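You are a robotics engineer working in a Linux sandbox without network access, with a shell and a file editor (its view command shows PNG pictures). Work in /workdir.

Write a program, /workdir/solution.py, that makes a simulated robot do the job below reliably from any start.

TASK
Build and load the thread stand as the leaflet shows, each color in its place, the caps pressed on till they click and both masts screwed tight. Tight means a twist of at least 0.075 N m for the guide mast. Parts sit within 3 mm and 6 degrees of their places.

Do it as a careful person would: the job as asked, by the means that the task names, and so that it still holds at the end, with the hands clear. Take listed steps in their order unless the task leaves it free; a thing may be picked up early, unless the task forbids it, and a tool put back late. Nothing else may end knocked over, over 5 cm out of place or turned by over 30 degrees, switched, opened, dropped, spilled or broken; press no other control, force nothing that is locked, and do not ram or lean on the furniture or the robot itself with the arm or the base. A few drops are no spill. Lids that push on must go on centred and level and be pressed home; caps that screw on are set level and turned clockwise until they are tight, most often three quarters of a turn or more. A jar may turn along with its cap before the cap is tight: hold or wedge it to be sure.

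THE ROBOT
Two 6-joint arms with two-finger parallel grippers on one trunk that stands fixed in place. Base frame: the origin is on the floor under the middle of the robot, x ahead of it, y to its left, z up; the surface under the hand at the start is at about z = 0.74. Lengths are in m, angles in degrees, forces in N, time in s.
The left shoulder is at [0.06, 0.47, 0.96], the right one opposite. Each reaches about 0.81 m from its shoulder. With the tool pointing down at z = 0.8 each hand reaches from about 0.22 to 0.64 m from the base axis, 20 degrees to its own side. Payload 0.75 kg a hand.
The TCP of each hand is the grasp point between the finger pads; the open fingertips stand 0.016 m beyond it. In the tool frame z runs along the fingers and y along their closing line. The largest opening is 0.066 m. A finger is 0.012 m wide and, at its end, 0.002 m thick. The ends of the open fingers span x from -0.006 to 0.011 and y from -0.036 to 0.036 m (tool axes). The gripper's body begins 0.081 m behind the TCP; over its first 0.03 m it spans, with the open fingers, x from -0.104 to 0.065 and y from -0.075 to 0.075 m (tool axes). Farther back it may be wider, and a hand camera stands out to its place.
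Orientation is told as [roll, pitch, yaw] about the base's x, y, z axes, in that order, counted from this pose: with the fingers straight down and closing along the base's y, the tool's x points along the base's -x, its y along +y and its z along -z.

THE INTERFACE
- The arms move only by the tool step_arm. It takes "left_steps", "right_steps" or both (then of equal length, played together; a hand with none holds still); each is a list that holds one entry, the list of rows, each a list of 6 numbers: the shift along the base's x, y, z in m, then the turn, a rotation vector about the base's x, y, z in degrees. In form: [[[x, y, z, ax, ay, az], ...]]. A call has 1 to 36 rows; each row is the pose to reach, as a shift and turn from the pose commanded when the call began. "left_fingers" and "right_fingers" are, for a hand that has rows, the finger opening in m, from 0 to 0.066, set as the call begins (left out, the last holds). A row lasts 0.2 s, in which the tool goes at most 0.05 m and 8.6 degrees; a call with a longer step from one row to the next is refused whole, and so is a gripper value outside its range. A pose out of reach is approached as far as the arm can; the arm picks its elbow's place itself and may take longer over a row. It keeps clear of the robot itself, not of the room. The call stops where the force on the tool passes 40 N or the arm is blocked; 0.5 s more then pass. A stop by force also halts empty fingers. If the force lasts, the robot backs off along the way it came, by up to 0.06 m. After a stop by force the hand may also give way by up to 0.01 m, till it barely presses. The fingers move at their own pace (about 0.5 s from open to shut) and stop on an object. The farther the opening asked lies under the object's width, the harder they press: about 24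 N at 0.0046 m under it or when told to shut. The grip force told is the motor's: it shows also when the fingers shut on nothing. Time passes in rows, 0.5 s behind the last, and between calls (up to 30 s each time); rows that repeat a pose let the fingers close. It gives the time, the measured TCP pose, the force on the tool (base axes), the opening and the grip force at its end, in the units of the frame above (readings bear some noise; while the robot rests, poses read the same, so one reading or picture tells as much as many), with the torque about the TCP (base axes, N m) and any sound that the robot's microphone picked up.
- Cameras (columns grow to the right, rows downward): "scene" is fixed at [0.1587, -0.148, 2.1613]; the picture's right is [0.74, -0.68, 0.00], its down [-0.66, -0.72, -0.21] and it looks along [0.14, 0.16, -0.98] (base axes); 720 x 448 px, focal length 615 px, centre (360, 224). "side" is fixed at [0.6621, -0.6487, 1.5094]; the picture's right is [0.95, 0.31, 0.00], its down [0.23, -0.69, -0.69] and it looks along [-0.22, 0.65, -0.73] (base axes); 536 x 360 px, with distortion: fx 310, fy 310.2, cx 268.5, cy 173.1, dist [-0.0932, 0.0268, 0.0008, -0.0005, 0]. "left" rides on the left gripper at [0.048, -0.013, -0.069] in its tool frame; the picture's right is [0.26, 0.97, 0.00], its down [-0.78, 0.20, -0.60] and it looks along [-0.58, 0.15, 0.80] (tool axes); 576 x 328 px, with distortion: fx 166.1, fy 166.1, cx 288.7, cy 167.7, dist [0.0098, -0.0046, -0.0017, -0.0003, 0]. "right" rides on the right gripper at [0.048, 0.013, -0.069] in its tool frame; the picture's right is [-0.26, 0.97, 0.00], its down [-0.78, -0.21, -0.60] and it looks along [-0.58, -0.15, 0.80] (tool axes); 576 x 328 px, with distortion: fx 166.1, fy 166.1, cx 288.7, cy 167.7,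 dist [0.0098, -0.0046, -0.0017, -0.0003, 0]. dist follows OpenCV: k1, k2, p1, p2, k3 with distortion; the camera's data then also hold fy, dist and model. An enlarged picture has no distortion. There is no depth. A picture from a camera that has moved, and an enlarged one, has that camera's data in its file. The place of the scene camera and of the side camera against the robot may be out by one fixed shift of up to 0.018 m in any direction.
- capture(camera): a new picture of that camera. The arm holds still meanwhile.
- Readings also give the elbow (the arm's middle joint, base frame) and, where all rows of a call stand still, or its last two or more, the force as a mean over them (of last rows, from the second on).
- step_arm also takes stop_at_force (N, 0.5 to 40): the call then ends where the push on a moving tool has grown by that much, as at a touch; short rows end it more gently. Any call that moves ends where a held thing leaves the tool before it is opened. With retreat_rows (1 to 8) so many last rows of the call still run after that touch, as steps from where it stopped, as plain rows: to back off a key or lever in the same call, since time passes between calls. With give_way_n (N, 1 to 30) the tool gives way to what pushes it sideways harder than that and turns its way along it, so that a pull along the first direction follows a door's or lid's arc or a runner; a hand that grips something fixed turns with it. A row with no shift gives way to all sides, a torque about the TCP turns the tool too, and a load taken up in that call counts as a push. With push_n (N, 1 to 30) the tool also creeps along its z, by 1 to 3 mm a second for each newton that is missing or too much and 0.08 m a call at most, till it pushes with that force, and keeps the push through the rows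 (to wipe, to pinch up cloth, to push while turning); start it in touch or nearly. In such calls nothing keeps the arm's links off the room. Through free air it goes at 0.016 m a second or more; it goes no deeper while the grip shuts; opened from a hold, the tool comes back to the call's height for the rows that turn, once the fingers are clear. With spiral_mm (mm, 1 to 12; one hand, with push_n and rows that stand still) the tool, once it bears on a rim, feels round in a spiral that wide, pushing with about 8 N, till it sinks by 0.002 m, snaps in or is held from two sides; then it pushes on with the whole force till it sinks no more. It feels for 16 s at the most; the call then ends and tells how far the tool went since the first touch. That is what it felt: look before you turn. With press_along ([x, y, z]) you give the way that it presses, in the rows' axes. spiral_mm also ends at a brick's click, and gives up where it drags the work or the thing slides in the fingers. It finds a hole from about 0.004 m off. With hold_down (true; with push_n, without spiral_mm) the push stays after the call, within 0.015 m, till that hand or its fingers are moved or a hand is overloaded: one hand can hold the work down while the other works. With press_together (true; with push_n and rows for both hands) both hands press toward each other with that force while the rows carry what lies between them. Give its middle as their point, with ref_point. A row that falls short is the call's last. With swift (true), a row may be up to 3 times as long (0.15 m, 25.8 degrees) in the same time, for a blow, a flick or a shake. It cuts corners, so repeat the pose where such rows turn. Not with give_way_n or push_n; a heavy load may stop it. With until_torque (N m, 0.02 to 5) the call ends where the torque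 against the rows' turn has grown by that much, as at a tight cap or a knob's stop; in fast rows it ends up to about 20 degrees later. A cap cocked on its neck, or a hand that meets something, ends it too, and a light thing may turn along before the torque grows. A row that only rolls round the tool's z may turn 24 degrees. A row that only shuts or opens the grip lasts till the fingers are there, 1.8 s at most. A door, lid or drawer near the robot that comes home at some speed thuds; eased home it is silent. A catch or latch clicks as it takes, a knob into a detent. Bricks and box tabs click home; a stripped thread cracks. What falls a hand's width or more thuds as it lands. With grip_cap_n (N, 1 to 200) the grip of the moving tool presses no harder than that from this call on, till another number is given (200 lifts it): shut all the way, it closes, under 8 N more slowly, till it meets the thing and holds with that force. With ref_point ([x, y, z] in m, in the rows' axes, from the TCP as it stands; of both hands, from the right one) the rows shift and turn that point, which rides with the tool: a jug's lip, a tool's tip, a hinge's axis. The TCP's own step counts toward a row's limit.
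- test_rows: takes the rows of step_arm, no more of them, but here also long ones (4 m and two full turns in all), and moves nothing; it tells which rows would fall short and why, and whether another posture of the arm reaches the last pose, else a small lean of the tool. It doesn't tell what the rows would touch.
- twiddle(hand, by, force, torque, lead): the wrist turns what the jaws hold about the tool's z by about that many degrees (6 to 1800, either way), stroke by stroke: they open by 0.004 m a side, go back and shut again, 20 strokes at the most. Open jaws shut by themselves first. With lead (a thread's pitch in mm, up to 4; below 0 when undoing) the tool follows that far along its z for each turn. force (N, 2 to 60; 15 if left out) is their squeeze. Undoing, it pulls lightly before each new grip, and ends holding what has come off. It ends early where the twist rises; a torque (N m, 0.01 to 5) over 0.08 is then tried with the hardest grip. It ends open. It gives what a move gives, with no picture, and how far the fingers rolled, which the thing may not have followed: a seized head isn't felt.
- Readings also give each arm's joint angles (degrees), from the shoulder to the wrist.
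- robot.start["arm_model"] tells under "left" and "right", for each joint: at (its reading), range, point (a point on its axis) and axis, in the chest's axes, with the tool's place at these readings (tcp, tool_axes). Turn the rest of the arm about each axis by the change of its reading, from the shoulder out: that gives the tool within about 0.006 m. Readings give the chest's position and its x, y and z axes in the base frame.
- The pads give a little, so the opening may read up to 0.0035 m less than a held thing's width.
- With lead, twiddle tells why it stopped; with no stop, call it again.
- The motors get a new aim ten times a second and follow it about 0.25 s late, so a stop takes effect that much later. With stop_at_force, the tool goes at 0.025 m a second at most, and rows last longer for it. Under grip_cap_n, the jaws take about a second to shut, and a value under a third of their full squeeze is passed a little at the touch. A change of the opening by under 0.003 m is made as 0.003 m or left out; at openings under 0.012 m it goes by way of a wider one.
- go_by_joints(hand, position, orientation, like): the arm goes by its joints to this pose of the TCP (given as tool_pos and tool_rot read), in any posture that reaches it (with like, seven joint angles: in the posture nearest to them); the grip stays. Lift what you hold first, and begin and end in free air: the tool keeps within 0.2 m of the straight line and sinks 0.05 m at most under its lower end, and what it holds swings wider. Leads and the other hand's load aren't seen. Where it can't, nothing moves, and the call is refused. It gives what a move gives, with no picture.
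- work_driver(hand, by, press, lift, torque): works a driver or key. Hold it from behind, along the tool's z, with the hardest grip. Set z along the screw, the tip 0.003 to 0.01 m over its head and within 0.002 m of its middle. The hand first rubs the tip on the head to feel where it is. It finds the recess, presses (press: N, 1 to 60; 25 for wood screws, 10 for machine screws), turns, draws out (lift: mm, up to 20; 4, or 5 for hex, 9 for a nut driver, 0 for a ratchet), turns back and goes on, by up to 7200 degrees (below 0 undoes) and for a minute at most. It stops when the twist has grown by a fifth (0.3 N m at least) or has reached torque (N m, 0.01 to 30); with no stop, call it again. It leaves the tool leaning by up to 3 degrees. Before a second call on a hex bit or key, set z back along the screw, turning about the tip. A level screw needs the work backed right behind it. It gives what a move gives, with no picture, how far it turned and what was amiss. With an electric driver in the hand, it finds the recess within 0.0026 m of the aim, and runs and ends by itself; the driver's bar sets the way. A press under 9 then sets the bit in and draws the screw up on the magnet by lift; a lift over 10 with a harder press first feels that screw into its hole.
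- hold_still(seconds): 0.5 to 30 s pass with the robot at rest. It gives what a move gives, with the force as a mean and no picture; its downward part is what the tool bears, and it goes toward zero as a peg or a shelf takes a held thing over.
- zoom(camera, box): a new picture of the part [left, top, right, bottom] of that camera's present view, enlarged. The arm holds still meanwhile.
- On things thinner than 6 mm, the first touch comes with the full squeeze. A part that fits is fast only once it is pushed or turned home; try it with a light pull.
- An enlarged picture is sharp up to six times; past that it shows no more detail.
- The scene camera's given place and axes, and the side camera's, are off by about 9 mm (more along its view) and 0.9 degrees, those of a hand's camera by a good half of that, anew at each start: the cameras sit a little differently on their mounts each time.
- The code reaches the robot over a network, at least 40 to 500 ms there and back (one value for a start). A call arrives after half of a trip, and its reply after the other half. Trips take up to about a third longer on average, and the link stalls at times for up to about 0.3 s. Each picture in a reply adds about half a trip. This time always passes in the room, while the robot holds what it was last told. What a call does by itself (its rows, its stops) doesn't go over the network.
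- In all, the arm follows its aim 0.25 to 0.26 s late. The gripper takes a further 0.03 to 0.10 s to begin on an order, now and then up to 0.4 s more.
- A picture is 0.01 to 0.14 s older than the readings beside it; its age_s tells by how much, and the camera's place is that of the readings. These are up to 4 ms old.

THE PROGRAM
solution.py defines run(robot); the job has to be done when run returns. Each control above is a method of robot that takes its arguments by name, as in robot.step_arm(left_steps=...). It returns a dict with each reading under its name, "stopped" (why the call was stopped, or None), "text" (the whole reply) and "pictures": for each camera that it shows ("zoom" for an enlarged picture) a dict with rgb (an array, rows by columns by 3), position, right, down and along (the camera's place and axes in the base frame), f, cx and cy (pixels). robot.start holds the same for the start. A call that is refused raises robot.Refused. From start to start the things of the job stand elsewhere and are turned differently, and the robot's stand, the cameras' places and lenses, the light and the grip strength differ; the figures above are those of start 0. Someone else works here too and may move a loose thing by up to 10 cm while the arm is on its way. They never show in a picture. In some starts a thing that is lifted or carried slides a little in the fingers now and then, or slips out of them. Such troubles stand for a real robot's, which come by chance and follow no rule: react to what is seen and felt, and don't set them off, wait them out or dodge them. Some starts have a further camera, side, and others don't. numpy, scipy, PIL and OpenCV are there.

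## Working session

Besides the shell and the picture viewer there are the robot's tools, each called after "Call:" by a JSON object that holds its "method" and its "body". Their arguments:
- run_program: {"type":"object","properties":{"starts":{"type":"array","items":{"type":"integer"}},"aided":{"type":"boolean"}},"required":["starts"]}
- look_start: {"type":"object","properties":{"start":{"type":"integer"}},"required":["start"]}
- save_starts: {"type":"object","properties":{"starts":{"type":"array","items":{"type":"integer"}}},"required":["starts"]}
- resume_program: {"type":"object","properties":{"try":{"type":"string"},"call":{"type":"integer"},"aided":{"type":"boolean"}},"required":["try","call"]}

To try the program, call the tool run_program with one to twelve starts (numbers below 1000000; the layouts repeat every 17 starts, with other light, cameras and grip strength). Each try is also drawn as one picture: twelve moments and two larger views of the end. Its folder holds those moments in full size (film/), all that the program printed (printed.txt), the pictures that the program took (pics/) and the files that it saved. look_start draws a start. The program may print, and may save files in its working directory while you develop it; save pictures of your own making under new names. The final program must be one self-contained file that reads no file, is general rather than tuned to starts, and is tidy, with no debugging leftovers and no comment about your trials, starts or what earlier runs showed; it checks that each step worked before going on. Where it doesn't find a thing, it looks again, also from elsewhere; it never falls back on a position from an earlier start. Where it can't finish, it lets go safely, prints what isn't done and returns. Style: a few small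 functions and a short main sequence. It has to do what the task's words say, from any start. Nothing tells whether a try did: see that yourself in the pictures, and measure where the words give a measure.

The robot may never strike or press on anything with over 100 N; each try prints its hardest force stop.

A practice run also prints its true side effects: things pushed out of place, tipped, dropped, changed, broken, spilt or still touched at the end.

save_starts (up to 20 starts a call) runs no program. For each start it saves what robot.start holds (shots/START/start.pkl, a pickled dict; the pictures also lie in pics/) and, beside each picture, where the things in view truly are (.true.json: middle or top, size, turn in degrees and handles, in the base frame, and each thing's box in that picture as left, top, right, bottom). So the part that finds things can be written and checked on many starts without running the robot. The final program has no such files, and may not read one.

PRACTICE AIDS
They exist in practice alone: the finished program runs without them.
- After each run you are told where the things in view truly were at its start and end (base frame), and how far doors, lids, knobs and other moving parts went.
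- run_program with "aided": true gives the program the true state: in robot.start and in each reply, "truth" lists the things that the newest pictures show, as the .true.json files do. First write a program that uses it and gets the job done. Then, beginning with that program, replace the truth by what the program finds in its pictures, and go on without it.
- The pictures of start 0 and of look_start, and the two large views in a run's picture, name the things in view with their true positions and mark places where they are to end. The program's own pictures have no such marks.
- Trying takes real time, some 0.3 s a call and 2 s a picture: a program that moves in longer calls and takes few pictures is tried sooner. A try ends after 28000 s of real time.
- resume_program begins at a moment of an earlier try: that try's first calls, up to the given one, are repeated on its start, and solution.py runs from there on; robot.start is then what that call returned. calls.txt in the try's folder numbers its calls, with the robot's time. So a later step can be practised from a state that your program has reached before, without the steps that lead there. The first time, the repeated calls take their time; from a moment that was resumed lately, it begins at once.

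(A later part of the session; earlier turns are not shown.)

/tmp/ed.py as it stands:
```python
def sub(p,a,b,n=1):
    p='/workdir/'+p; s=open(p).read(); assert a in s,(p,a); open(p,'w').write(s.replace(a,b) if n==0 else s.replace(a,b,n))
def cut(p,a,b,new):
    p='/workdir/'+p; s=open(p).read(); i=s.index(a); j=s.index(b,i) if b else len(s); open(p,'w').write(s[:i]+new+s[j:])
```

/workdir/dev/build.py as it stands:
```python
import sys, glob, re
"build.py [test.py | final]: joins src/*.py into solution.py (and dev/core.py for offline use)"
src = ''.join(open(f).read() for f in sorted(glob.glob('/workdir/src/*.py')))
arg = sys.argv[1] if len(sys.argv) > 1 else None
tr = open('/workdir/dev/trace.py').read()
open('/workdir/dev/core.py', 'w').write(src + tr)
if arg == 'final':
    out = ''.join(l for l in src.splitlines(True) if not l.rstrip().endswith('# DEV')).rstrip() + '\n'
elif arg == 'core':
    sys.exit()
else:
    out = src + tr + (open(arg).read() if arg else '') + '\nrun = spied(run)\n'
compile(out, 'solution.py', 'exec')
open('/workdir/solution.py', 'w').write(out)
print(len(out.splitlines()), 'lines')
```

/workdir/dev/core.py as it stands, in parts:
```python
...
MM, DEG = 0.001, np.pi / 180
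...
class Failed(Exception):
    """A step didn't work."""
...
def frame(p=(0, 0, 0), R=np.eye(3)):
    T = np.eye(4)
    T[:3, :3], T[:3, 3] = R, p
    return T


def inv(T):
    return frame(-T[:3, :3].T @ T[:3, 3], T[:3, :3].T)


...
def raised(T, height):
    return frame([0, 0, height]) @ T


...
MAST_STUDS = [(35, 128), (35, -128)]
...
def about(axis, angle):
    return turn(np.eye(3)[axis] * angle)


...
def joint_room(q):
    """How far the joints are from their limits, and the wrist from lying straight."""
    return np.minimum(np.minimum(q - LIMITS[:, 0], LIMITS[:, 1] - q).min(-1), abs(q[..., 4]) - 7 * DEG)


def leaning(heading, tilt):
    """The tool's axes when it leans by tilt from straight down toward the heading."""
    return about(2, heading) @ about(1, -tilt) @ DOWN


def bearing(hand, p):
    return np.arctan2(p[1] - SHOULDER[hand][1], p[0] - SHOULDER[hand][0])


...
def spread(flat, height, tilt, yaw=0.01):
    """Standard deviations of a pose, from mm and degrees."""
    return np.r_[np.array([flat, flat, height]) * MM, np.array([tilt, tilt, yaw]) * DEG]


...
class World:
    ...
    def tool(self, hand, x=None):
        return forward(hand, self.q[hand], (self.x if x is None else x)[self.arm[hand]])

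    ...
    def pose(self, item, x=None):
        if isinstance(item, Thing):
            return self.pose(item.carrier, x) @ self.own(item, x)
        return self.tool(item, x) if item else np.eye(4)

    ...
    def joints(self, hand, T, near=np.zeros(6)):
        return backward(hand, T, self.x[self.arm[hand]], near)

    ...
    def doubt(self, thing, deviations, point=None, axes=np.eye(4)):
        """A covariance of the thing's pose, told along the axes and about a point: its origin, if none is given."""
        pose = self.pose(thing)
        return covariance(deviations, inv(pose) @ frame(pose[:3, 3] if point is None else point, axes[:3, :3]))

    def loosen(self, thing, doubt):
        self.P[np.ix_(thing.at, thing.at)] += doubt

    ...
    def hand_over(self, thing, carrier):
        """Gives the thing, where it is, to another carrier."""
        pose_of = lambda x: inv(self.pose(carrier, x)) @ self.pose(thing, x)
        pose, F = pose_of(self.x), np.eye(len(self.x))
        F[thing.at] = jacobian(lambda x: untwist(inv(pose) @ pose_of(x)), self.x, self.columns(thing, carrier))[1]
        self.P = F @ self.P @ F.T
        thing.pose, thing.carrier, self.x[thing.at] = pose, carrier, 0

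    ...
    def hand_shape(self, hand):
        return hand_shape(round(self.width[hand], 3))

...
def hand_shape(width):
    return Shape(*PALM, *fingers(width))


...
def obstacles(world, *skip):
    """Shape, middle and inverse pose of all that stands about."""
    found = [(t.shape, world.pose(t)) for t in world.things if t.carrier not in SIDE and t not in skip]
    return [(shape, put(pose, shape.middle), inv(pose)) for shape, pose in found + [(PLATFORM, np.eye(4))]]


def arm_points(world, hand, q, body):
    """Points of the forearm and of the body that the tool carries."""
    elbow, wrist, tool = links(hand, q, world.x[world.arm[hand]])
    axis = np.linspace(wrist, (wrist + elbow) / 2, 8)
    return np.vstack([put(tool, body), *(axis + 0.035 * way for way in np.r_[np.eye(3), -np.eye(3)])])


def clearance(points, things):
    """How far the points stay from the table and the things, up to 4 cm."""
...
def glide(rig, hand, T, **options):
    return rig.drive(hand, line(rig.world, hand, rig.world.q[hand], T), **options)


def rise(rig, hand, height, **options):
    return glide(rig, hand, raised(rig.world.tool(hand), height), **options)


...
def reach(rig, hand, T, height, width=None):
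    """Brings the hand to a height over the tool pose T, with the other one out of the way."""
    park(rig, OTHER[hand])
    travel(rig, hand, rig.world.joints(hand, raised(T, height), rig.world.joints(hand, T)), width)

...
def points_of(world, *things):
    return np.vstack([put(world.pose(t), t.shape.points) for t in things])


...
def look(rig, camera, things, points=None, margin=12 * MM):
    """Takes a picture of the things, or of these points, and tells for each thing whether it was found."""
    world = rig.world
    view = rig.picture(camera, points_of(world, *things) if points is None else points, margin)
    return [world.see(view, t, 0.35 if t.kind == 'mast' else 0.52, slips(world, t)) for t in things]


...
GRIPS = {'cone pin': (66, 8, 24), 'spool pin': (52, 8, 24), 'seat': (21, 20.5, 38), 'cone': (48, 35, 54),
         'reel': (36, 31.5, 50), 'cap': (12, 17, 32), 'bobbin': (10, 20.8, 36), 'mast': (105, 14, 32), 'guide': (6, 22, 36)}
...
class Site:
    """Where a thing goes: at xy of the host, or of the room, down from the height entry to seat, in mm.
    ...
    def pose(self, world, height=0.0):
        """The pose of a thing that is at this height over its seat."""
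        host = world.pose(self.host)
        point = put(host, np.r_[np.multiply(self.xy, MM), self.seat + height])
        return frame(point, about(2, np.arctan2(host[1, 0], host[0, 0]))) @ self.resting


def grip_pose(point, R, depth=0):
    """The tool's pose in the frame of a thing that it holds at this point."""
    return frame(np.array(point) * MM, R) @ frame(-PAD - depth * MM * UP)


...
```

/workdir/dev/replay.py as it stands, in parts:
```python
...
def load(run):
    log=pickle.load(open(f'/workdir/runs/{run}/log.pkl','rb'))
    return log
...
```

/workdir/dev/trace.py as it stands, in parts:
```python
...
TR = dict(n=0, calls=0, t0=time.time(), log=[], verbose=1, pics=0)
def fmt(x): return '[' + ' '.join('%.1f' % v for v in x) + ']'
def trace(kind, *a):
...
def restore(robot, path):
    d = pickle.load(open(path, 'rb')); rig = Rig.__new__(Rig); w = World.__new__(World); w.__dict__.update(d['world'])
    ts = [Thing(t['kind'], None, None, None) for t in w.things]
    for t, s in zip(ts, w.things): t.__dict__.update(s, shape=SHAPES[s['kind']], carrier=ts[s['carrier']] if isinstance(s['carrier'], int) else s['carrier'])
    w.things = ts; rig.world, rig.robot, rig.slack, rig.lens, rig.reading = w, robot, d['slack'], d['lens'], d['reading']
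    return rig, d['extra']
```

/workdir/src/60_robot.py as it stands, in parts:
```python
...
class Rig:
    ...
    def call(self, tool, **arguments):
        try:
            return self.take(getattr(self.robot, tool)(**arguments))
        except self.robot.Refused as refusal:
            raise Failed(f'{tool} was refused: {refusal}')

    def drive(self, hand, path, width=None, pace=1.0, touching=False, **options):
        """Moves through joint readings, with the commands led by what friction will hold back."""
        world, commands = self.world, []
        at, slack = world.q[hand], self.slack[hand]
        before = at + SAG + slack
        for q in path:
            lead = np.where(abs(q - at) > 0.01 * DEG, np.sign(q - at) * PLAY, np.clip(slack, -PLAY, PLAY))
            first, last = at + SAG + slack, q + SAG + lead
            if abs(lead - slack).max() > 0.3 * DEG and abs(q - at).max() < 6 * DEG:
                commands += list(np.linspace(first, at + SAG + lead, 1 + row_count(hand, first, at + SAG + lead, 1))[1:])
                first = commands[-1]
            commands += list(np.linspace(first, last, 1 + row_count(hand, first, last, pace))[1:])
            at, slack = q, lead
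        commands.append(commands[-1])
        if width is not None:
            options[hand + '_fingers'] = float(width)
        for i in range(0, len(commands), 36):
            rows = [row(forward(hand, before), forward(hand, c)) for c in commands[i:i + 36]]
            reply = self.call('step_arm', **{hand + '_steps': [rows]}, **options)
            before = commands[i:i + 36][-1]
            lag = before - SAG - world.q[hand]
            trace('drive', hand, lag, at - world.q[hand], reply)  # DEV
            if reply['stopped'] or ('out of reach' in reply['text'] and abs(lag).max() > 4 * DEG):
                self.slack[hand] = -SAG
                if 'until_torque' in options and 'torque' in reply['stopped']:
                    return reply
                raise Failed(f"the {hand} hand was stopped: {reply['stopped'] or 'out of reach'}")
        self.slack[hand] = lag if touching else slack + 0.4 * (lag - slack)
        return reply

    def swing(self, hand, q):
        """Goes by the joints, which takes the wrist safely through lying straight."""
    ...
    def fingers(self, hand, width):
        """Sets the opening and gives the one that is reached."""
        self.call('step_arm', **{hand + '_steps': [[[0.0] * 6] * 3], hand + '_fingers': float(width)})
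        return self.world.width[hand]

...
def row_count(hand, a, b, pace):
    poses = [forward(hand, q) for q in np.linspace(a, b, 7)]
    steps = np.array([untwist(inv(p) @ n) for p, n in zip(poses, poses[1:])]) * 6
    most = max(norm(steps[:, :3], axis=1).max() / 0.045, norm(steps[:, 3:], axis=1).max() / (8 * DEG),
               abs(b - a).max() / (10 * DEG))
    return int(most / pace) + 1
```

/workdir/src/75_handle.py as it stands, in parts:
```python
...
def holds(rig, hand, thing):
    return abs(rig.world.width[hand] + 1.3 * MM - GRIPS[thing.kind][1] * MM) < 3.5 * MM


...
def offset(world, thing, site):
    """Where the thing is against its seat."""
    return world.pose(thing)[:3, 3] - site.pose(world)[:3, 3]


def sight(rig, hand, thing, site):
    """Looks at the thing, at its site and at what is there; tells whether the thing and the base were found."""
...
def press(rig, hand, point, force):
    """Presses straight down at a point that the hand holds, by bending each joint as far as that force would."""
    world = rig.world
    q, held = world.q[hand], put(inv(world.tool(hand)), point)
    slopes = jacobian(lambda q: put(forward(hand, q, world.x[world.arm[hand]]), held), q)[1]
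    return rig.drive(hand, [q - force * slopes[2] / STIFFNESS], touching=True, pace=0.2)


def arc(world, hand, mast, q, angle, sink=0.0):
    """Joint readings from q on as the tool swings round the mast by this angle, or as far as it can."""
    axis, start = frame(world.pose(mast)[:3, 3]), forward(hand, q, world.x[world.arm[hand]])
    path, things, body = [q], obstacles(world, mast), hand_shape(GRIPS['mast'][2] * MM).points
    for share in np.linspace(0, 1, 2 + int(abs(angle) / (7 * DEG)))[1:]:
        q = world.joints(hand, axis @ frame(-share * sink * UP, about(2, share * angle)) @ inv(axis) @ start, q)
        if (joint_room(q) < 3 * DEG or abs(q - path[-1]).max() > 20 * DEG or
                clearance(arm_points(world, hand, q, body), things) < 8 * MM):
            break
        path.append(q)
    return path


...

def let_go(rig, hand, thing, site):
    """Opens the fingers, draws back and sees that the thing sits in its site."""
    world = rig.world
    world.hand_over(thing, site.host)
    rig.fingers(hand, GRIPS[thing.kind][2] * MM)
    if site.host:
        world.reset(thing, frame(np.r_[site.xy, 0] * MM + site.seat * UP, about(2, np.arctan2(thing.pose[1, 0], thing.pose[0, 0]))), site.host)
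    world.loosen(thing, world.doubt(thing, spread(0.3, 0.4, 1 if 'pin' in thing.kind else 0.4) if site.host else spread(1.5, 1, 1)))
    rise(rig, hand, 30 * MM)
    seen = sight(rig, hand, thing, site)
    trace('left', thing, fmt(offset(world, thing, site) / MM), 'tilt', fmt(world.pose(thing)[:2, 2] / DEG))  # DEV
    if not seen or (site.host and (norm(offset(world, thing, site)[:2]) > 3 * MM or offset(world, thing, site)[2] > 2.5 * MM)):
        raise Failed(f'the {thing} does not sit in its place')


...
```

```bash
cd /workdir; cat > dev/t_torque.py <<'EOF'
def run(robot):
    rig,ex=restore(robot,'/workdir/runs/025_start22/ck_tight.pkl'); w=rig.world; m=w.things[ex['m']]; base=m.carrier; hand='right'
    site=Site(base, MAST_STUDS[1], 35, 21, 5)
    TR['draw']=0
    def sweep_(way,shut,n=8,step=5):
        rig.fingers(hand,0 if shut else .032); out=[]; g=rig.reading['right_gripper_force']
        for i in range(n):
            r=rig.drive(hand,arc(w,hand,m,w.q[hand],way*step*DEG)[1:],touching=True); out.append(r['right_torque'][2])
        rig.fingers(hand,.032)
        print('shut' if shut else 'open',way,'g',g,out,'mean %.3f'%np.mean(out[2:]))
    for tilt,height in ((0,105),(25,105),(45,105)):
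        rise(rig,hand,.08)
        p=w.pose(m)[:3,3]
        rel=lambda:frame(w.pose(m)[:3,3])@grip_pose([0,0,height],leaning(bearing(hand,p)+20*DEG,tilt*DEG))
        reach(rig,hand,rel(),.09,.032); sight(rig,hand,m,site); glide(rig,hand,raised(rel(),.02)); sight(rig,hand,m,site); glide(rig,hand,rel())
        print('tilt',tilt); q=w.q[hand]
        for shut in (0,1,0,1):
            sweep_(-1,shut); rig.drive(hand,arc(w,hand,m,w.q[hand],40*DEG)); sight(rig,hand,m,site); glide(rig,hand,rel())
        if tilt==0:
            r=rig.call('twiddle',hand=hand,by=60,lead=1,torque=0.09,force=30); print('tw',r['stopped'],r['text'].splitlines()[-3:])
            rig.fingers(hand,.032); rig.swing(hand,w.q[hand])
EOF
python dev/build.py dev/t_torque.py
```

```text
1575 lines
```

Call:
{"method": "resume_program", "body": {"try": "025_start22", "call": 326}}

```text
start 22: the program ran to its end; ended at 1175 s after 1 calls; force stops 0; side effects: none; picture: runs/026_start22/film.png
truly, at the start (base frame, m): thread stand base middle [0.47, -0.112, 0.759], turned -90.0 degrees; cone pin middle [0.49, -0.344, 0.791], turned -92.0 degrees; cone seat middle [0.389, 0.142, 0.756], turned -122.0 degrees; thread cone middle [0.651, 0.109, 0.775], turned 107.0 degrees; cone pin middle [0.489, -0.394, 0.791], turned -92.0 degrees; cone seat middle [0.351, 0.22, 0.756], turned 94.0 degrees; thread cone middle [0.499, 0.18, 0.775], turned 117.0 degrees; cone pin middle [0.487, -0.444, 0.791], turned -92.0 degrees; cone seat middle [0.565, 0.304, 0.756], turned 52.0 degrees; thread cone middle [0.467, 0.095, 0.775], turned 151.0 degrees; spool pin middle [0.44, -0.367, 0.784], turned -92.0 degrees; thread reel middle [0.312, 0.357, 0.765], turned 6.0 degrees;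 spool pin middle [0.438, -0.417, 0.784], turned -92.0 degrees; thread reel middle [0.615, 0.206, 0.765], turned 52.0 degrees; wound bobbin middle [0.686, -0.35, 0.746], turned 55.0 degrees; thread guide middle [0.616, -0.084, 0.756], turned -105.0 degrees
truly, at the end (base frame, m): thread stand base middle [0.463, -0.113, 0.759], turned -93.0 degrees; cone pin middle [0.49, -0.344, 0.791], turned -92.0 degrees; cone seat middle [0.389, 0.142, 0.756], turned -122.0 degrees; thread cone middle [0.651, 0.109, 0.775], turned 107.0 degrees; cone pin middle [0.489, -0.394, 0.791], turned -92.0 degrees; cone seat middle [0.351, 0.22, 0.756], turned 94.0 degrees; thread cone middle [0.499, 0.18, 0.775], turned 117.0 degrees; cone pin middle [0.487, -0.444, 0.791], turned -92.0 degrees; cone seat middle [0.565, 0.304, 0.756], turned 52.0 degrees; thread cone middle [0.467, 0.095, 0.775], turned 151.0 degrees; spool pin middle [0.44, -0.367, 0.784], turned -92.0 degrees; thread reel middle [0.312, 0.357, 0.765], turned 6.0 degrees; spool pin middle [0.438, -0.417, 0.784], turned -92.0 degrees; thread reel middle [0.615, 0.206, 0.765], turned 52.0 degrees; wound bobbin middle [0.686, -0.35, 0.746], turned 55.0 degrees; thread guide middle [0.616, -0.084, 0.756], turned -105.0 degrees
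EXC Failed('the right hand was stopped: out of reach')
<run_path>.Failed: the right hand was stopped: out of reach
real time 987 s, cpu 1 s, calls 1
```

```bash
cd /workdir; tail -12 runs/026_start22/trace.txt | cut -c1-250; sed -i 's/^    TR\[.draw.\]=0/    TR["draw"]=0; print(fmt(w.q[hand]\/DEG)); rig.drive(hand,arc(w,hand,m,w.q[hand],-75*DEG))/; s/        rise(rig,hand,.08)/        rise(rig,hand,.03)/' dev/t_torque.py; python dev/build.py dev/t_torque.py
```

```text
         ~~~~^^^^^^^^^^^^
  File "solution.py", line 1564, in run
    rise(rig,hand,.08)
    ~~~~^^^^^^^^^^^^^^
  File "solution.py", line 826, in rise
    return glide(rig, hand, raised(rig.world.tool(hand), height), **options)
  File "solution.py", line 822, in glide
    return rig.drive(hand, line(rig.world, hand, rig.world.q[hand], T), **options)
           ~~~~~~~~~^^^^^^^^^^^^^^^^^^^^^^^^^^^^^^^^^^^^^^^^^^^^^^^^^^^^^^^^^^^^^^
  File "solution.py", line 712, in drive
    raise Failed(f"the {hand} hand was stopped: {reply['stopped'] or 'out of reach'}")
<run_path>.Failed: the right hand was stopped: out of reach
1575 lines
```

Call:
{"method": "resume_program", "body": {"try": "025_start22", "call": 326}}

```text
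start 22: the program ran to its end; ended at 1386 s after 128 calls; force stops 0; side effects: none; picture: runs/027_start22/film.png
truly, at the start (base frame, m): thread stand base middle [0.47, -0.112, 0.759], turned -90.0 degrees; cone pin middle [0.49, -0.344, 0.791], turned -92.0 degrees; cone seat middle [0.389, 0.142, 0.756], turned -122.0 degrees; thread cone middle [0.651, 0.109, 0.775], turned 107.0 degrees; cone pin middle [0.489, -0.394, 0.791], turned -92.0 degrees; cone seat middle [0.351, 0.22, 0.756], turned 94.0 degrees; thread cone middle [0.499, 0.18, 0.775], turned 117.0 degrees; cone pin middle [0.487, -0.444, 0.791], turned -92.0 degrees; cone seat middle [0.565, 0.304, 0.756], turned 52.0 degrees; thread cone middle [0.467, 0.095, 0.775], turned 151.0 degrees; spool pin middle [0.44, -0.367, 0.784], turned -92.0 degrees; thread reel middle [0.312, 0.357, 0.765], turned 6.0 degrees; spool pin middle [0.438, -0.417, 0.784], turned -92.0 degrees; thread reel middle [0.615, 0.206, 0.765], turned 52.0 degrees; wound bobbin middle [0.686, -0.35, 0.746], turned 55.0 degrees; thread guide middle [0.616, -0.084, 0.756], turned -105.0 degrees
truly, at the end (base frame, m): thread stand base middle [0.462, -0.113, 0.759], turned -93.0 degrees; cone pin middle [0.49, -0.344, 0.791], turned -92.0 degrees; cone seat middle [0.389, 0.142, 0.756], turned -122.0 degrees; thread cone middle [0.651, 0.109, 0.775], turned 107.0 degrees; cone pin middle [0.489, -0.394, 0.791], turned -92.0 degrees; cone seat middle [0.351, 0.22, 0.756], turned 94.0 degrees; thread cone middle [0.499, 0.18, 0.775], turned 117.0 degrees; cone pin middle [0.487, -0.444, 0.791], turned -92.0 degrees; cone seat middle [0.565, 0.304, 0.756], turned 52.0 degrees; thread cone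 middle [0.467, 0.095, 0.775], turned 151.0 degrees; spool pin middle [0.44, -0.367, 0.784], turned -92.0 degrees; thread reel middle [0.312, 0.357, 0.765], turned 6.0 degrees; spool pin middle [0.438, -0.417, 0.784], turned -92.0 degrees; thread reel middle [0.615, 0.206, 0.765], turned 52.0 degrees; wound bobbin middle [0.686, -0.35, 0.746], turned 55.0 degrees; thread guide middle [0.616, -0.084, 0.756], turned -105.0 degrees
EXC IndexError('list index out of range')
[24.1 60.9 29.4 8.7 119.8 -151.7]
tilt 0
open -1 g 0.0 [-0.02, 0.04, 0.04, 0.05, 0.05, 0.03, 0.05, -0.01] mean 0.035
shut -1 g 23.7 [0.17, 0.15, 0.09, 0.15, 0.2, 0.04, 0.14, 0.08] mean 0.117
open -1 g 0.0 [-0.01, 0.02, 0.02, 0.06, 0.03, 0.01, 0.03, 0.06] mean 0.035
shut -1 g 22.7 [0.06, 0.09, 0.13, 0.18, 0.17, 0.17, 0.12, 0.14] mean 0.152
tw the twist at the wrist rose to the torque asked for ['fingers rolled: 28.0', 'strokes: 2', 'stopped: the tw
tilt 25
open -1 g 0.1 [-0.06, 0.02, -0.05, 0.0, 0.03, 0.06, 0.05, 0.03] mean 0.020
shut -1 g 22.7 [0.1, 0.09, 0.1, 0.11, 0.1, 0.18, 0.15, 0.12] mean 0.127
open -1 g 0.0 [0.01, 0.0, -0.02, 0.07, 0.03, 0.04, 0.09, 0.07] mean 0.047
shut -1 g 23.0 [0.07, 0.05, 0.12, 0.17, 0.15, 0.15, 0.17, 0.15] mean 0.152
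tilt 45
IndexError: list index out of range
real time 152 s, cpu 5 s, calls 128
```

```bash
cd /workdir; cat > /tmp/g.py <<'EOF'
import pickle,glob,numpy as np
for f in sorted(glob.glob('/workdir/runs/02[015]*/log.pkl')):
    log=pickle.load(open(f,'rb'))
    for h in ('left','right'):
        g=[(r[h+'_gripper_force'],r[h+'_width']) for n,a,r in log if h+'_width' in r and r[h+'_gripper_force']>10]
        if g: g=np.array(g); print(f[14:26],h,len(g),np.round(np.percentile(g[:,0],[5,50,95]),1),'w',np.round(np.percentile(g[:,1],[5,50,95]),4))
EOF
python /tmp/g.py
cat > dev/t_torque.py <<'EOF'
def run(robot):
    rig,ex=restore(robot,'/workdir/runs/025_start22/ck_tight.pkl'); w=rig.world; m=w.things[ex['m']]; base=m.carrier; hand='right'
    site=Site(base, MAST_STUDS[1], 35, 21, 5)
    TR["draw"]=0; rig.drive(hand,arc(w,hand,m,w.q[hand],-75*DEG))
    for tilt,height in ((0,105),(25,105)):
        rise(rig,hand,.03)
        p=w.pose(m)[:3,3]
        rel=lambda:frame(w.pose(m)[:3,3])@grip_pose([0,0,height],leaning(bearing(hand,p)+20*DEG,tilt*DEG))
        def again(): sight(rig,hand,m,site); glide(rig,hand,raised(rel(),.01)); sight(rig,hand,m,site); glide(rig,hand,rel())
        reach(rig,hand,rel(),.09,.032); again()
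        print('tilt',tilt)
        for shut,tq in ((0,.02),(0,.04),(1,.04),(1,.06),(1,.08),(1,.10),(1,.12),(1,.14),(1,.17)):
            rig.fingers(hand,0 if shut else .032); q=w.q[hand]
            r=rig.drive(hand,arc(w,hand,m,w.q[hand],-45*DEG)[1:],touching=True,until_torque=tq)
            print(shut,tq,(r['stopped'] or '')[:20],r['right_torque'],'dq6 %.0f'%((w.q[hand]-q)[5]/DEG))
            rig.fingers(hand,.032); again()
        if tilt==0:
          for tq in (.11,.13,.15,.18):
            r=rig.call('twiddle',hand=hand,by=60,lead=1,torque=tq,force=30); print('tw',tq,r['stopped'],r['text'].splitlines()[-3:-1])
            rig.fingers(hand,.032); rig.swing(hand,w.q[hand]); again()
EOF
python dev/build.py dev/t_torque.py
```

```text
020_start28/ left 6 [28.2 28.7 29.4] w [0.0344 0.0344 0.0344]
020_start28/ right 11 [28.2 29.  29.4] w [0.0067 0.0214 0.0214]
021_start22/ left 5 [22.5 22.8 23.2] w [0.033 0.033 0.033]
021_start22/ right 39 [22.6 23.1 23.5] w [0.0067 0.0067 0.0323]
021_start28/ left 6 [29.2 29.2 29.4] w [0.0328 0.0328 0.0328]
021_start28/ right 22 [28.7 29.  29.4] w [0.0067 0.0158 0.0196]
025_start22/ right 122 [22.5 23.  23.5] w [0.0128 0.0128 0.0131]
025_start28/ right 75 [28.6 28.9 29.4] w [0.0128 0.0128 0.013 ]
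1574 lines
```

Call:
{"method": "resume_program", "body": {"try": "025_start22", "call": 326}}

```text
start 22: the program ran to its end; ended at 1576 s after 167 calls; force stops 0; side effects: none; picture: runs/028_start22/film.png
truly, at the start (base frame, m): thread stand base middle [0.47, -0.112, 0.759], turned -90.0 degrees; cone pin middle [0.49, -0.344, 0.791], turned -92.0 degrees; cone seat middle [0.389, 0.142, 0.756], turned -122.0 degrees; thread cone middle [0.651, 0.109, 0.775], turned 107.0 degrees; cone pin middle [0.489, -0.394, 0.791], turned -92.0 degrees; cone seat middle [0.351, 0.22, 0.756], turned 94.0 degrees; thread cone middle [0.499, 0.18, 0.775], turned 117.0 degrees; cone pin middle [0.487, -0.444, 0.791], turned -92.0 degrees; cone seat middle [0.565, 0.304, 0.756], turned 52.0 degrees; thread cone middle [0.467, 0.095, 0.775], turned 151.0 degrees; spool pin middle [0.44, -0.367, 0.784], turned -92.0 degrees; thread reel middle [0.312, 0.357, 0.765], turned 6.0 degrees; spool pin middle [0.438, -0.417, 0.784], turned -92.0 degrees; thread reel middle [0.615, 0.206, 0.765], turned 52.0 degrees; wound bobbin middle [0.686, -0.35, 0.746], turned 55.0 degrees; thread guide middle [0.616, -0.084, 0.756], turned -105.0 degrees
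truly, at the end (base frame, m): thread stand base middle [0.462, -0.113, 0.759], turned -93.0 degrees; cone pin middle [0.49, -0.344, 0.791], turned -92.0 degrees; cone seat middle [0.389, 0.142, 0.756], turned -122.0 degrees; thread cone middle [0.651, 0.109, 0.775], turned 107.0 degrees; cone pin middle [0.489, -0.394, 0.791], turned -92.0 degrees; cone seat middle [0.351, 0.22, 0.756], turned 94.0 degrees; thread cone middle [0.499, 0.18, 0.775], turned 117.0 degrees; cone pin middle [0.487, -0.444, 0.791], turned -92.0 degrees; cone seat middle [0.565, 0.304, 0.756], turned 52.0 degrees; thread cone middle [0.467, 0.095, 0.775], turned 151.0 degrees; spool pin middle [0.44, -0.367, 0.784], turned -92.0 degrees; thread reel middle [0.312, 0.357, 0.765], turned 6.0 degrees; spool pin middle [0.438, -0.417, 0.784], turned -92.0 degrees; thread reel middle [0.615, 0.206, 0.765], turned 52.0 degrees; wound bobbin middle [0.686, -0.35, 0.746], turned 55.0 degrees; thread guide middle [0.616, -0.084, 0.756], turned -105.0 degrees
tilt 0
0 0.02  [-0.06, -0.02, 0.04] dq6 45
0 0.04  [0.02, -0.09, 0.06] dq6 45
1 0.04 stopped in row 4 (ri [-0.13, 0.27, -0.17] dq6 17
1 0.06 stopped in row 4 (ri [0.1, -0.13, -0.09] dq6 17
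1 0.08 stopped in row 5 (ri [-0.14, 0.24, -0.09] dq6 22
1 0.1  [0.14, -0.24, 0.17] dq6 45
1 0.12 stopped in row 4 (ri [0.17, -0.24, -0.08] dq6 20
1 0.14  [0.06, 0.13, 0.1] dq6 44
1 0.17  [-0.14, 0.16, 0.09] dq6 44
tw 0.11 the twist at the wrist rose to the torque asked for ['fingers rolled: 59.0', 'strokes: 2']
tw 0.13 None ['chest axes: [[1.0, 0.0, 0.0], [0.0, 1.0, 0.0], [0.0, 0.0, 1.0]]', 'fingers rolled: 60.0']
tw 0.15 the twist at the wrist rose to the torque asked for ['fingers rolled: 43.0', 'strokes: 2']
tw 0.18 the twist at the wrist rose to the torque asked for ['fingers rolled: 49.0', 'strokes: 4']
tilt 25
0 0.02  [0.22, -0.11, 0.1] dq6 82
0 0.04  [0.22, -0.14, 0.08] dq6 81
1 0.04  [0.29, -0.1, 0.23] dq6 81
1 0.06  [0.25, -0.13, 0.22] dq6 80
1 0.08  [0.3, -0.07, 0.17] dq6 80
1 0.1  [0.33, -0.12, 0.22] dq6 81
1 0.12  [0.32, -0.09, 0.19] dq6 80
1 0.14  [0.33, -0.08, 0.21] dq6 81
1 0.17  [0.22, 0.02, 0.17] dq6 81
real time 309 s, cpu 13 s, calls 167
```

```bash
cd /workdir; cat > /tmp/e4.py <<'EOF'
import sys; sys.path.insert(0,'/tmp')
from ed import *
sub('src/60_robot.py','''                if 'until_torque' in options and 'torque' in reply['stopped']:
                    return reply
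''','')
sub('src/60_robot.py','abs(b - a).max() / (10 * DEG))','abs(b - a).max() / (14 * DEG))')
cut('src/75_handle.py','def arc(','def let_go(','')
open('/workdir/src/77_fasten.py','w').write('''

# ---------------------------------------------------------------- pressing and screwing

TIGHT, TURNS, SWING = 0.075, 5, 70 * DEG


def heading_of(T):
    return np.arctan2(-T[0, 1], T[1, 1])


def swing_round(rig, hand, mast, goal, **options):
    """Swings the tool round the mast toward this heading from the arm's bearing; gives the angle that it managed."""
    world = rig.world
    axis, start = frame(world.pose(mast)[:3, 3]), world.tool(hand)
    angle = (bearing(hand, axis[:3, 3]) + goal - heading_of(start) + np.pi) % (2 * np.pi) - np.pi
    steps = 1 + int(abs(angle) / (7.5 * DEG))
    path, things = [world.q[hand]], obstacles(world, mast)
    for share in np.arange(1, steps + 1) / steps:
        q = world.joints(hand, axis @ frame(R=about(2, share * angle)) @ inv(axis) @ start, path[-1])
        if goal and (joint_room(q) < min(4 * DEG, joint_room(path[-1])) or abs(q - path[-1]).max() > 25 * DEG or
                     clearance(arm_points(world, hand, q, world.hand_shape(hand).points), things) < 8 * MM):
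            break
        path.append(q)
    rig.drive(hand, path, **options)
    return abs(angle) * (len(path) - 1) / steps


def stroke(rig, hand, mast, site, tilt, shut=True):
    """Takes a new grip on the mast and turns it clockwise; gives the angle and the twist that is felt half-way."""
    world, (height, _, opening) = rig.world, GRIPS['mast']
    rig.fingers(hand, opening * MM)
    swing_round(rig, hand, mast, SWING)
    world.loosen(mast, world.doubt(mast, spread(0.1, 0.5, 0.3)))
    world.loosen(site.host, world.doubt(site.host, spread(1.5, 0, 0, 0.5), world.pose(mast)[:3, 3]))
    if not look(rig, hand, [site.host, mast], points_of(world, mast), 25 * MM)[1]:
        raise Failed('the mast is not on its stud')
    glide(rig, hand, frame(site.pose(world)[:3, 3]) @ grip_pose([0, 0, height], leaning(heading_of(world.tool(hand)), tilt)))
    if shut:
        rig.fingers(hand, 0)
    angle = swing_round(rig, hand, mast, 0, touching=shut)
    felt = rig.reading[hand + '_torque'][2]
    if shut and not holds(rig, hand, mast):
        raise Failed('the fingers lost the mast')
    angle += swing_round(rig, hand, mast, -SWING, touching=shut)
    trace('stroke', int(shut), '%.0f' % (angle / DEG), felt, 'gap', fmt(offset(world, mast, site) / MM), 'tilt', fmt(world.pose(mast)[:2, 2] / DEG), 'base', fmt(world.pose(site.host)[:2, 3] / MM), 't%.0f' % rig.reading['clock'])  # DEV
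    return angle, felt


def screw(rig, hand, mast, site):
    """Turns the mast down its thread, and on till the fingers slip on it at a twist that is felt to be enough."""
    world = rig.world
    world.hand_over(mast, site.host)
    tilt = np.arccos(-world.tool(hand)[2, 2])
    turned = swing_round(rig, hand, mast, -SWING, touching=True)
    for _ in range(45):
        angle, felt = stroke(rig, hand, mast, site, tilt)
        turned += angle
        if turned > TURNS * 2 * np.pi and felt - stroke(rig, hand, mast, site, tilt, shut=False)[1] > TIGHT:
            swing_round(rig, hand, mast, 0)
            return
    raise Failed('the mast does not get tight')


def click_on(rig, hand, cap, site):
    """Presses the cap harder and harder till it clicks."""
    point = site.pose(rig.world)[:3, 3]
    for force in range(10, 35, 4):
        press(rig, hand, point, force)
        trace('press', force, rig.sounds)  # DEV
        if 'snap' in rig.sounds:
            return rig.drive(hand, [rig.world.q[hand]])
    raise Failed('the cap does not click')
''')
EOF
python /tmp/e4.py; cat dev/t_cap.py; grep -n "heard" runs/021_start2*/trace.txt | head; python - <<'EOF'
import pickle
log=pickle.load(open('/workdir/runs/021_start22/log.pkl','rb'))
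for i,(n,a,r) in enumerate(log):
    if 'heard' in r: print(i,n,r['heard'],list(r.keys()))
EOF
```

```text
def quick(rig):
    world = rig.world
    survey(rig, [world.add(kind, frame([0, 0, -1])) for kind, count in COUNTS.items() for _ in range(count)])
    furnish(world)
def cap_test(rig,hand,thing,site):
    w=rig.world
    for f in (5,5,5,5,5,5):
        r=press(rig,hand,w.pose(thing)[:3,3],f); print('press',fmt(offset(w,thing,site)/MM),fmt(r[hand+'_ft_force']),np.round(r[hand+'_torque'],2))
        sight(rig,hand,thing,site); print('  seen',fmt(offset(w,thing,site)/MM))
    rig.drive(hand,[w.q[hand]]); sight(rig,hand,thing,site); print('relaxed',fmt(offset(w,thing,site)/MM),fmt(rig.reading[hand+'_ft_force']))
def run(robot):
    TR['verbose']=2
    rig=Rig(robot); quick(rig); w=rig.world; base=w.all('base')[0]
    for hand in ('right','left'): calibrate(rig,hand)
    pins = fill(rig, 'spool pin', [Site(base, xy, BASE_TOP, PIN_FOOT) for xy in SPOOL_HOLES[1:]])
    fill(rig, 'reel', [Site(pin, (0, 0), 76, 13) for pin in pins])
    fill(rig, 'cap', [Site(pin, (0, 0), 76, 65,3) for pin in pins],finish=cap_test)
    fill(rig, 'bobbin', [Site(base, BOBBIN_STUD, 38, BASE_TOP, 8)])
    for hand in SIDE: park(rig, hand)
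runs/021_start28/trace.txt:155:#85 TEXT ['heard: snap']
```

```bash
cd /workdir; python - <<'EOF'
import pickle
log=pickle.load(open('/workdir/runs/021_start28/log.pkl','rb'))
n,a,r=log[85]; print(n,list(r.keys())); print(r['text'][-300:])
EOF
grep -v "   see" runs/021_start28/trace.txt | sed -n '/leg cap/,/leg bobbin/p' | cut -c1-200 | tail -42; echo; grep -v "   see" runs/021_start22/trace.txt | grep "leg\|press\|seen\|left\|Trying" | cut -c1-200 | tail -32
```

```text
step_arm ['stopped', 'text', 'clock', 'left_tool_pos', 'left_tool_rot', 'left_ft_force', 'left_torque', 'left_width', 'left_gripper_force', 'left_joint angles', 'left_elbow', 'right_tool_pos', 'right_tool_rot', 'right_ft_force', 'right_torque', 'right_width', 'right_gripper_force', 'right_joint angles', 'right_elbow', "right joints allow a turn about the tool's z of", 'chest position', 'chest axes', 'heard', 'pictures']
force: 29.4
right_joint angles: [44.5, 31.0, 0.0, 93.9, 6.7, 27.7, -8.4]
right_elbow: [0.207, -0.326, 1.1869]
right joints allow a turn about the tool's z of: [180.0, -160.0]
chest position: [-0.0003, -0.0002, 0.9601]
chest axes: [[1.0, 0.0, 0.0002], [0.0, 1.0, 0.0], [-0.0002, 0.0, 1.0]]
heard: snap
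#63 == leg cap right cost 1.1 goal  t124
   drive #64 l t130 slack [-1.87  1.15  1.86  0.29 -0.66 -1.71] err [-1.7   2.25  1.46  0.09 -0.91 -1.91] F [0.9 -8.7 3.2] w 49.7 
   drive #65 r t135 slack [-0.18 -0.04  1.37 -0.41 -1.92  0.16] err [-0.01 -1.14  1.77 -0.61 -1.67 -0.04] F [-12.9 -4.5 2.6] w 31.7 
   drive #67 r t138 slack [-0.17  0.5   1.3  -0.1  -0.9   0.23] err [-0.   -0.6   0.9   0.1  -0.65  0.43] F [2.2 2.4 3.5] w 31.7 
   drive #69 r t142 slack [-0.12  0.99  0.53 -0.58 -0.29  0.52] err [ 0.05 -0.11  0.13 -0.78 -0.04  0.32] F [3.2 1.5 2.9] w 31.7 
#69 at [-0.0 1.0 0.6]
#70 grip cap 15.8
   drive #71 r t145 slack [-0.1  -1.4  -0.54 -0.71  0.28  1.03] err [ 0.05 -0.3  -0.14 -0.6   0.03  0.83] F [3.0 1.6 -6.0] w 15.8 
#72 == leg cap right cost 0.5 goal held t145
   drive #73 r t150 slack [ 0.01  0.73  0.64 -0.51 -0.07  0.87] err [-0.16 -0.37  0.24 -0.71  0.18  1.07] F [4.3 3.4 3.0] w 15.8 
   drive #75 r t152 slack [-0.02  1.35  0.52 -0.56 -0.34  0.38] err [ 0.15  0.25  0.12 -0.76 -0.09  0.58] F [1.8 2.5 3.9] w 15.8 
#76 over [0.8 1.0 22.0]
   drive #77 r t154 slack [ 0.11  1.2   0.41  0.06 -0.25  0.23] err [-0.06  0.1   0.01  0.26 -0.    0.03] F [3.1 1.4 4.7] w 15.8 
#77 read [0.2 0.2 2.0] [3.1 1.4 4.7]
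#78 seen [0.0 0.7 2.5] entry 11
   drive #79 r t157 slack [ 0.26  1.56  0.58 -1.31  0.9   1.61] err [ 0.09  0.46  0.18 -1.11  0.65  1.41] F [4.6 5.3 8.8] w 15.8 
press [-2.1 0.2 0.1] [4.6 5.3 8.8] [-0.04 -0.07  0.01]
  seen [-2.4 -0.0 0.5]
   drive #81 r t159 slack [ 0.28  1.59  0.75 -1.02  1.03  1.4 ] err [ 0.11  0.49  0.35 -0.82  0.78  1.2 ] F [4.7 4.1 10.9] w 15.8 
press [-2.7 0.2 -0.3] [4.7 4.1 10.9] [-0.13  0.05  0.02]
  seen [-2.8 0.3 0.2]
   drive #83 r t161 slack [ 0.31  1.59  0.71 -1.03  1.14  1.3 ] err [ 0.14  0.49  0.31 -0.83  0.89  1.1 ] F [5.9 5.3 11.7] w 15.8 
press [-2.9 0.4 -0.7] [5.9 5.3 11.7] [-0.26  0.1   0.07]
  seen [-3.3 0.5 -0.1]
#85 TEXT ['heard: snap']
   drive #85 r t163 slack [ 0.56  1.57  0.7  -1.51  1.15  1.88] err [ 0.39  0.47  0.3  -1.31  0.9   1.68] F [7.0 5.3 12.5] w 15.8 
press [-2.3 -0.5 -1.2] [7.0 5.3 12.5] [-0.32  0.17  0.08]
  seen [-2.4 -0.4 -0.6]
   drive #87 r t165 slack [ 0.44  1.61  0.74 -1.53  1.09  2.04] err [ 0.27  0.51  0.34 -1.33  0.84  1.84] F [2.1 1.1 10.8] w 15.8 
press [-2.0 -0.5 -1.1] [2.1 1.1 10.8] [ 0.04 -0.26  0.  ]
  seen [-2.0 -0.4 -0.7]
   drive #89 r t167 slack [ 0.71  1.59  0.74 -2.8   1.02  3.54] err [ 0.54  0.49  0.34 -2.6   0.77  3.34] F [1.2 0.4 13.4] w 15.8 
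press [-1.4 -0.7 -1.3] [1.2 0.4 13.4] [-0.09 -0.07  0.  ]
  seen [-1.6 -0.7 -0.7]
   drive #91 r t169 slack [ 0.51  1.01  0.39 -1.94  0.32  2.46] err [ 0.34 -0.09 -0.01 -1.74  0.07  2.26] F [-3.4 -5.1 7.9] w 15.8 
relaxed [-1.5 -0.6 -0.4] [-3.4 -5.1 7.9]
   drive #94 r t173 slack [ 0.43 -1.47 -0.58 -1.62  0.58  1.99] err [ 0.26 -0.37 -0.18 -1.42  0.33  1.79] F [-0.3 -0.7 -6.7] w 31.9 
#95 left cap [0.1 -0.5 0.3] tilt [1.0 -0.5]
#95 == leg bobbin right cost 1.7 goal  t173

#71 left spool pin [-0.8 -0.5 -2.9] tilt [1.2 0.2]
Trying again, as the spool pin does not sit in its place.
#81 == leg spool pin right cost 0.5 goal  t137
#89 == leg spool pin right cost 0.4 goal held t157
#95 seen [0.6 0.9 -0.9] entry 13
#98 left spool pin [0.8 0.5 -2.5] tilt [0.1 -0.2]
Trying again, as the spool pin does not sit in its place.
#108 == leg spool pin right cost 0.5 goal  t174
#116 == leg spool pin right cost 0.4 goal held t192
#122 seen [0.7 0.1 -0.2] entry 13
#125 left spool pin [0.8 0.0 -2.3] tilt [0.1 -0.3]
#125 == leg reel left cost 1.2 stop  t204
#134 == leg reel left cost 1.0 stop held t224
#140 seen [1.5 -0.3 -0.7] entry 0
#143 left reel [-0.0 -2.1 -2.4] tilt [-0.4 -0.2]
Trying again, as the reel does not sit in its place.
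#153 == leg reel right cost 0.8 goal  t244
#161 == leg reel right cost 0.5 goal held t262
#167 seen [-0.9 -0.2 49.3] entry 63
#171 left reel [0.1 -0.3 2.2] tilt [-0.2 -0.1]
#171 == leg cap right cost 1.4 goal  t278
#179 == leg cap right cost 0.9 goal held t293
Trying again, as the cap or its place is not where it was.
#191 == leg cap right cost 0.9 goal held t303
Trying again, as the cap or its place is not where it was.
#203 == leg cap right cost 0.9 goal held t318
Trying again, as the cap or its place is not where it was.
#215 == leg cap right cost 0.9 goal held t335
Trying again, as the cap or its place is not where it was.
#227 == leg cap right cost 0.9 goal held t353
Trying again, as the cap or its place is not where it was.
#239 == leg cap right cost 0.9 goal held t370
```

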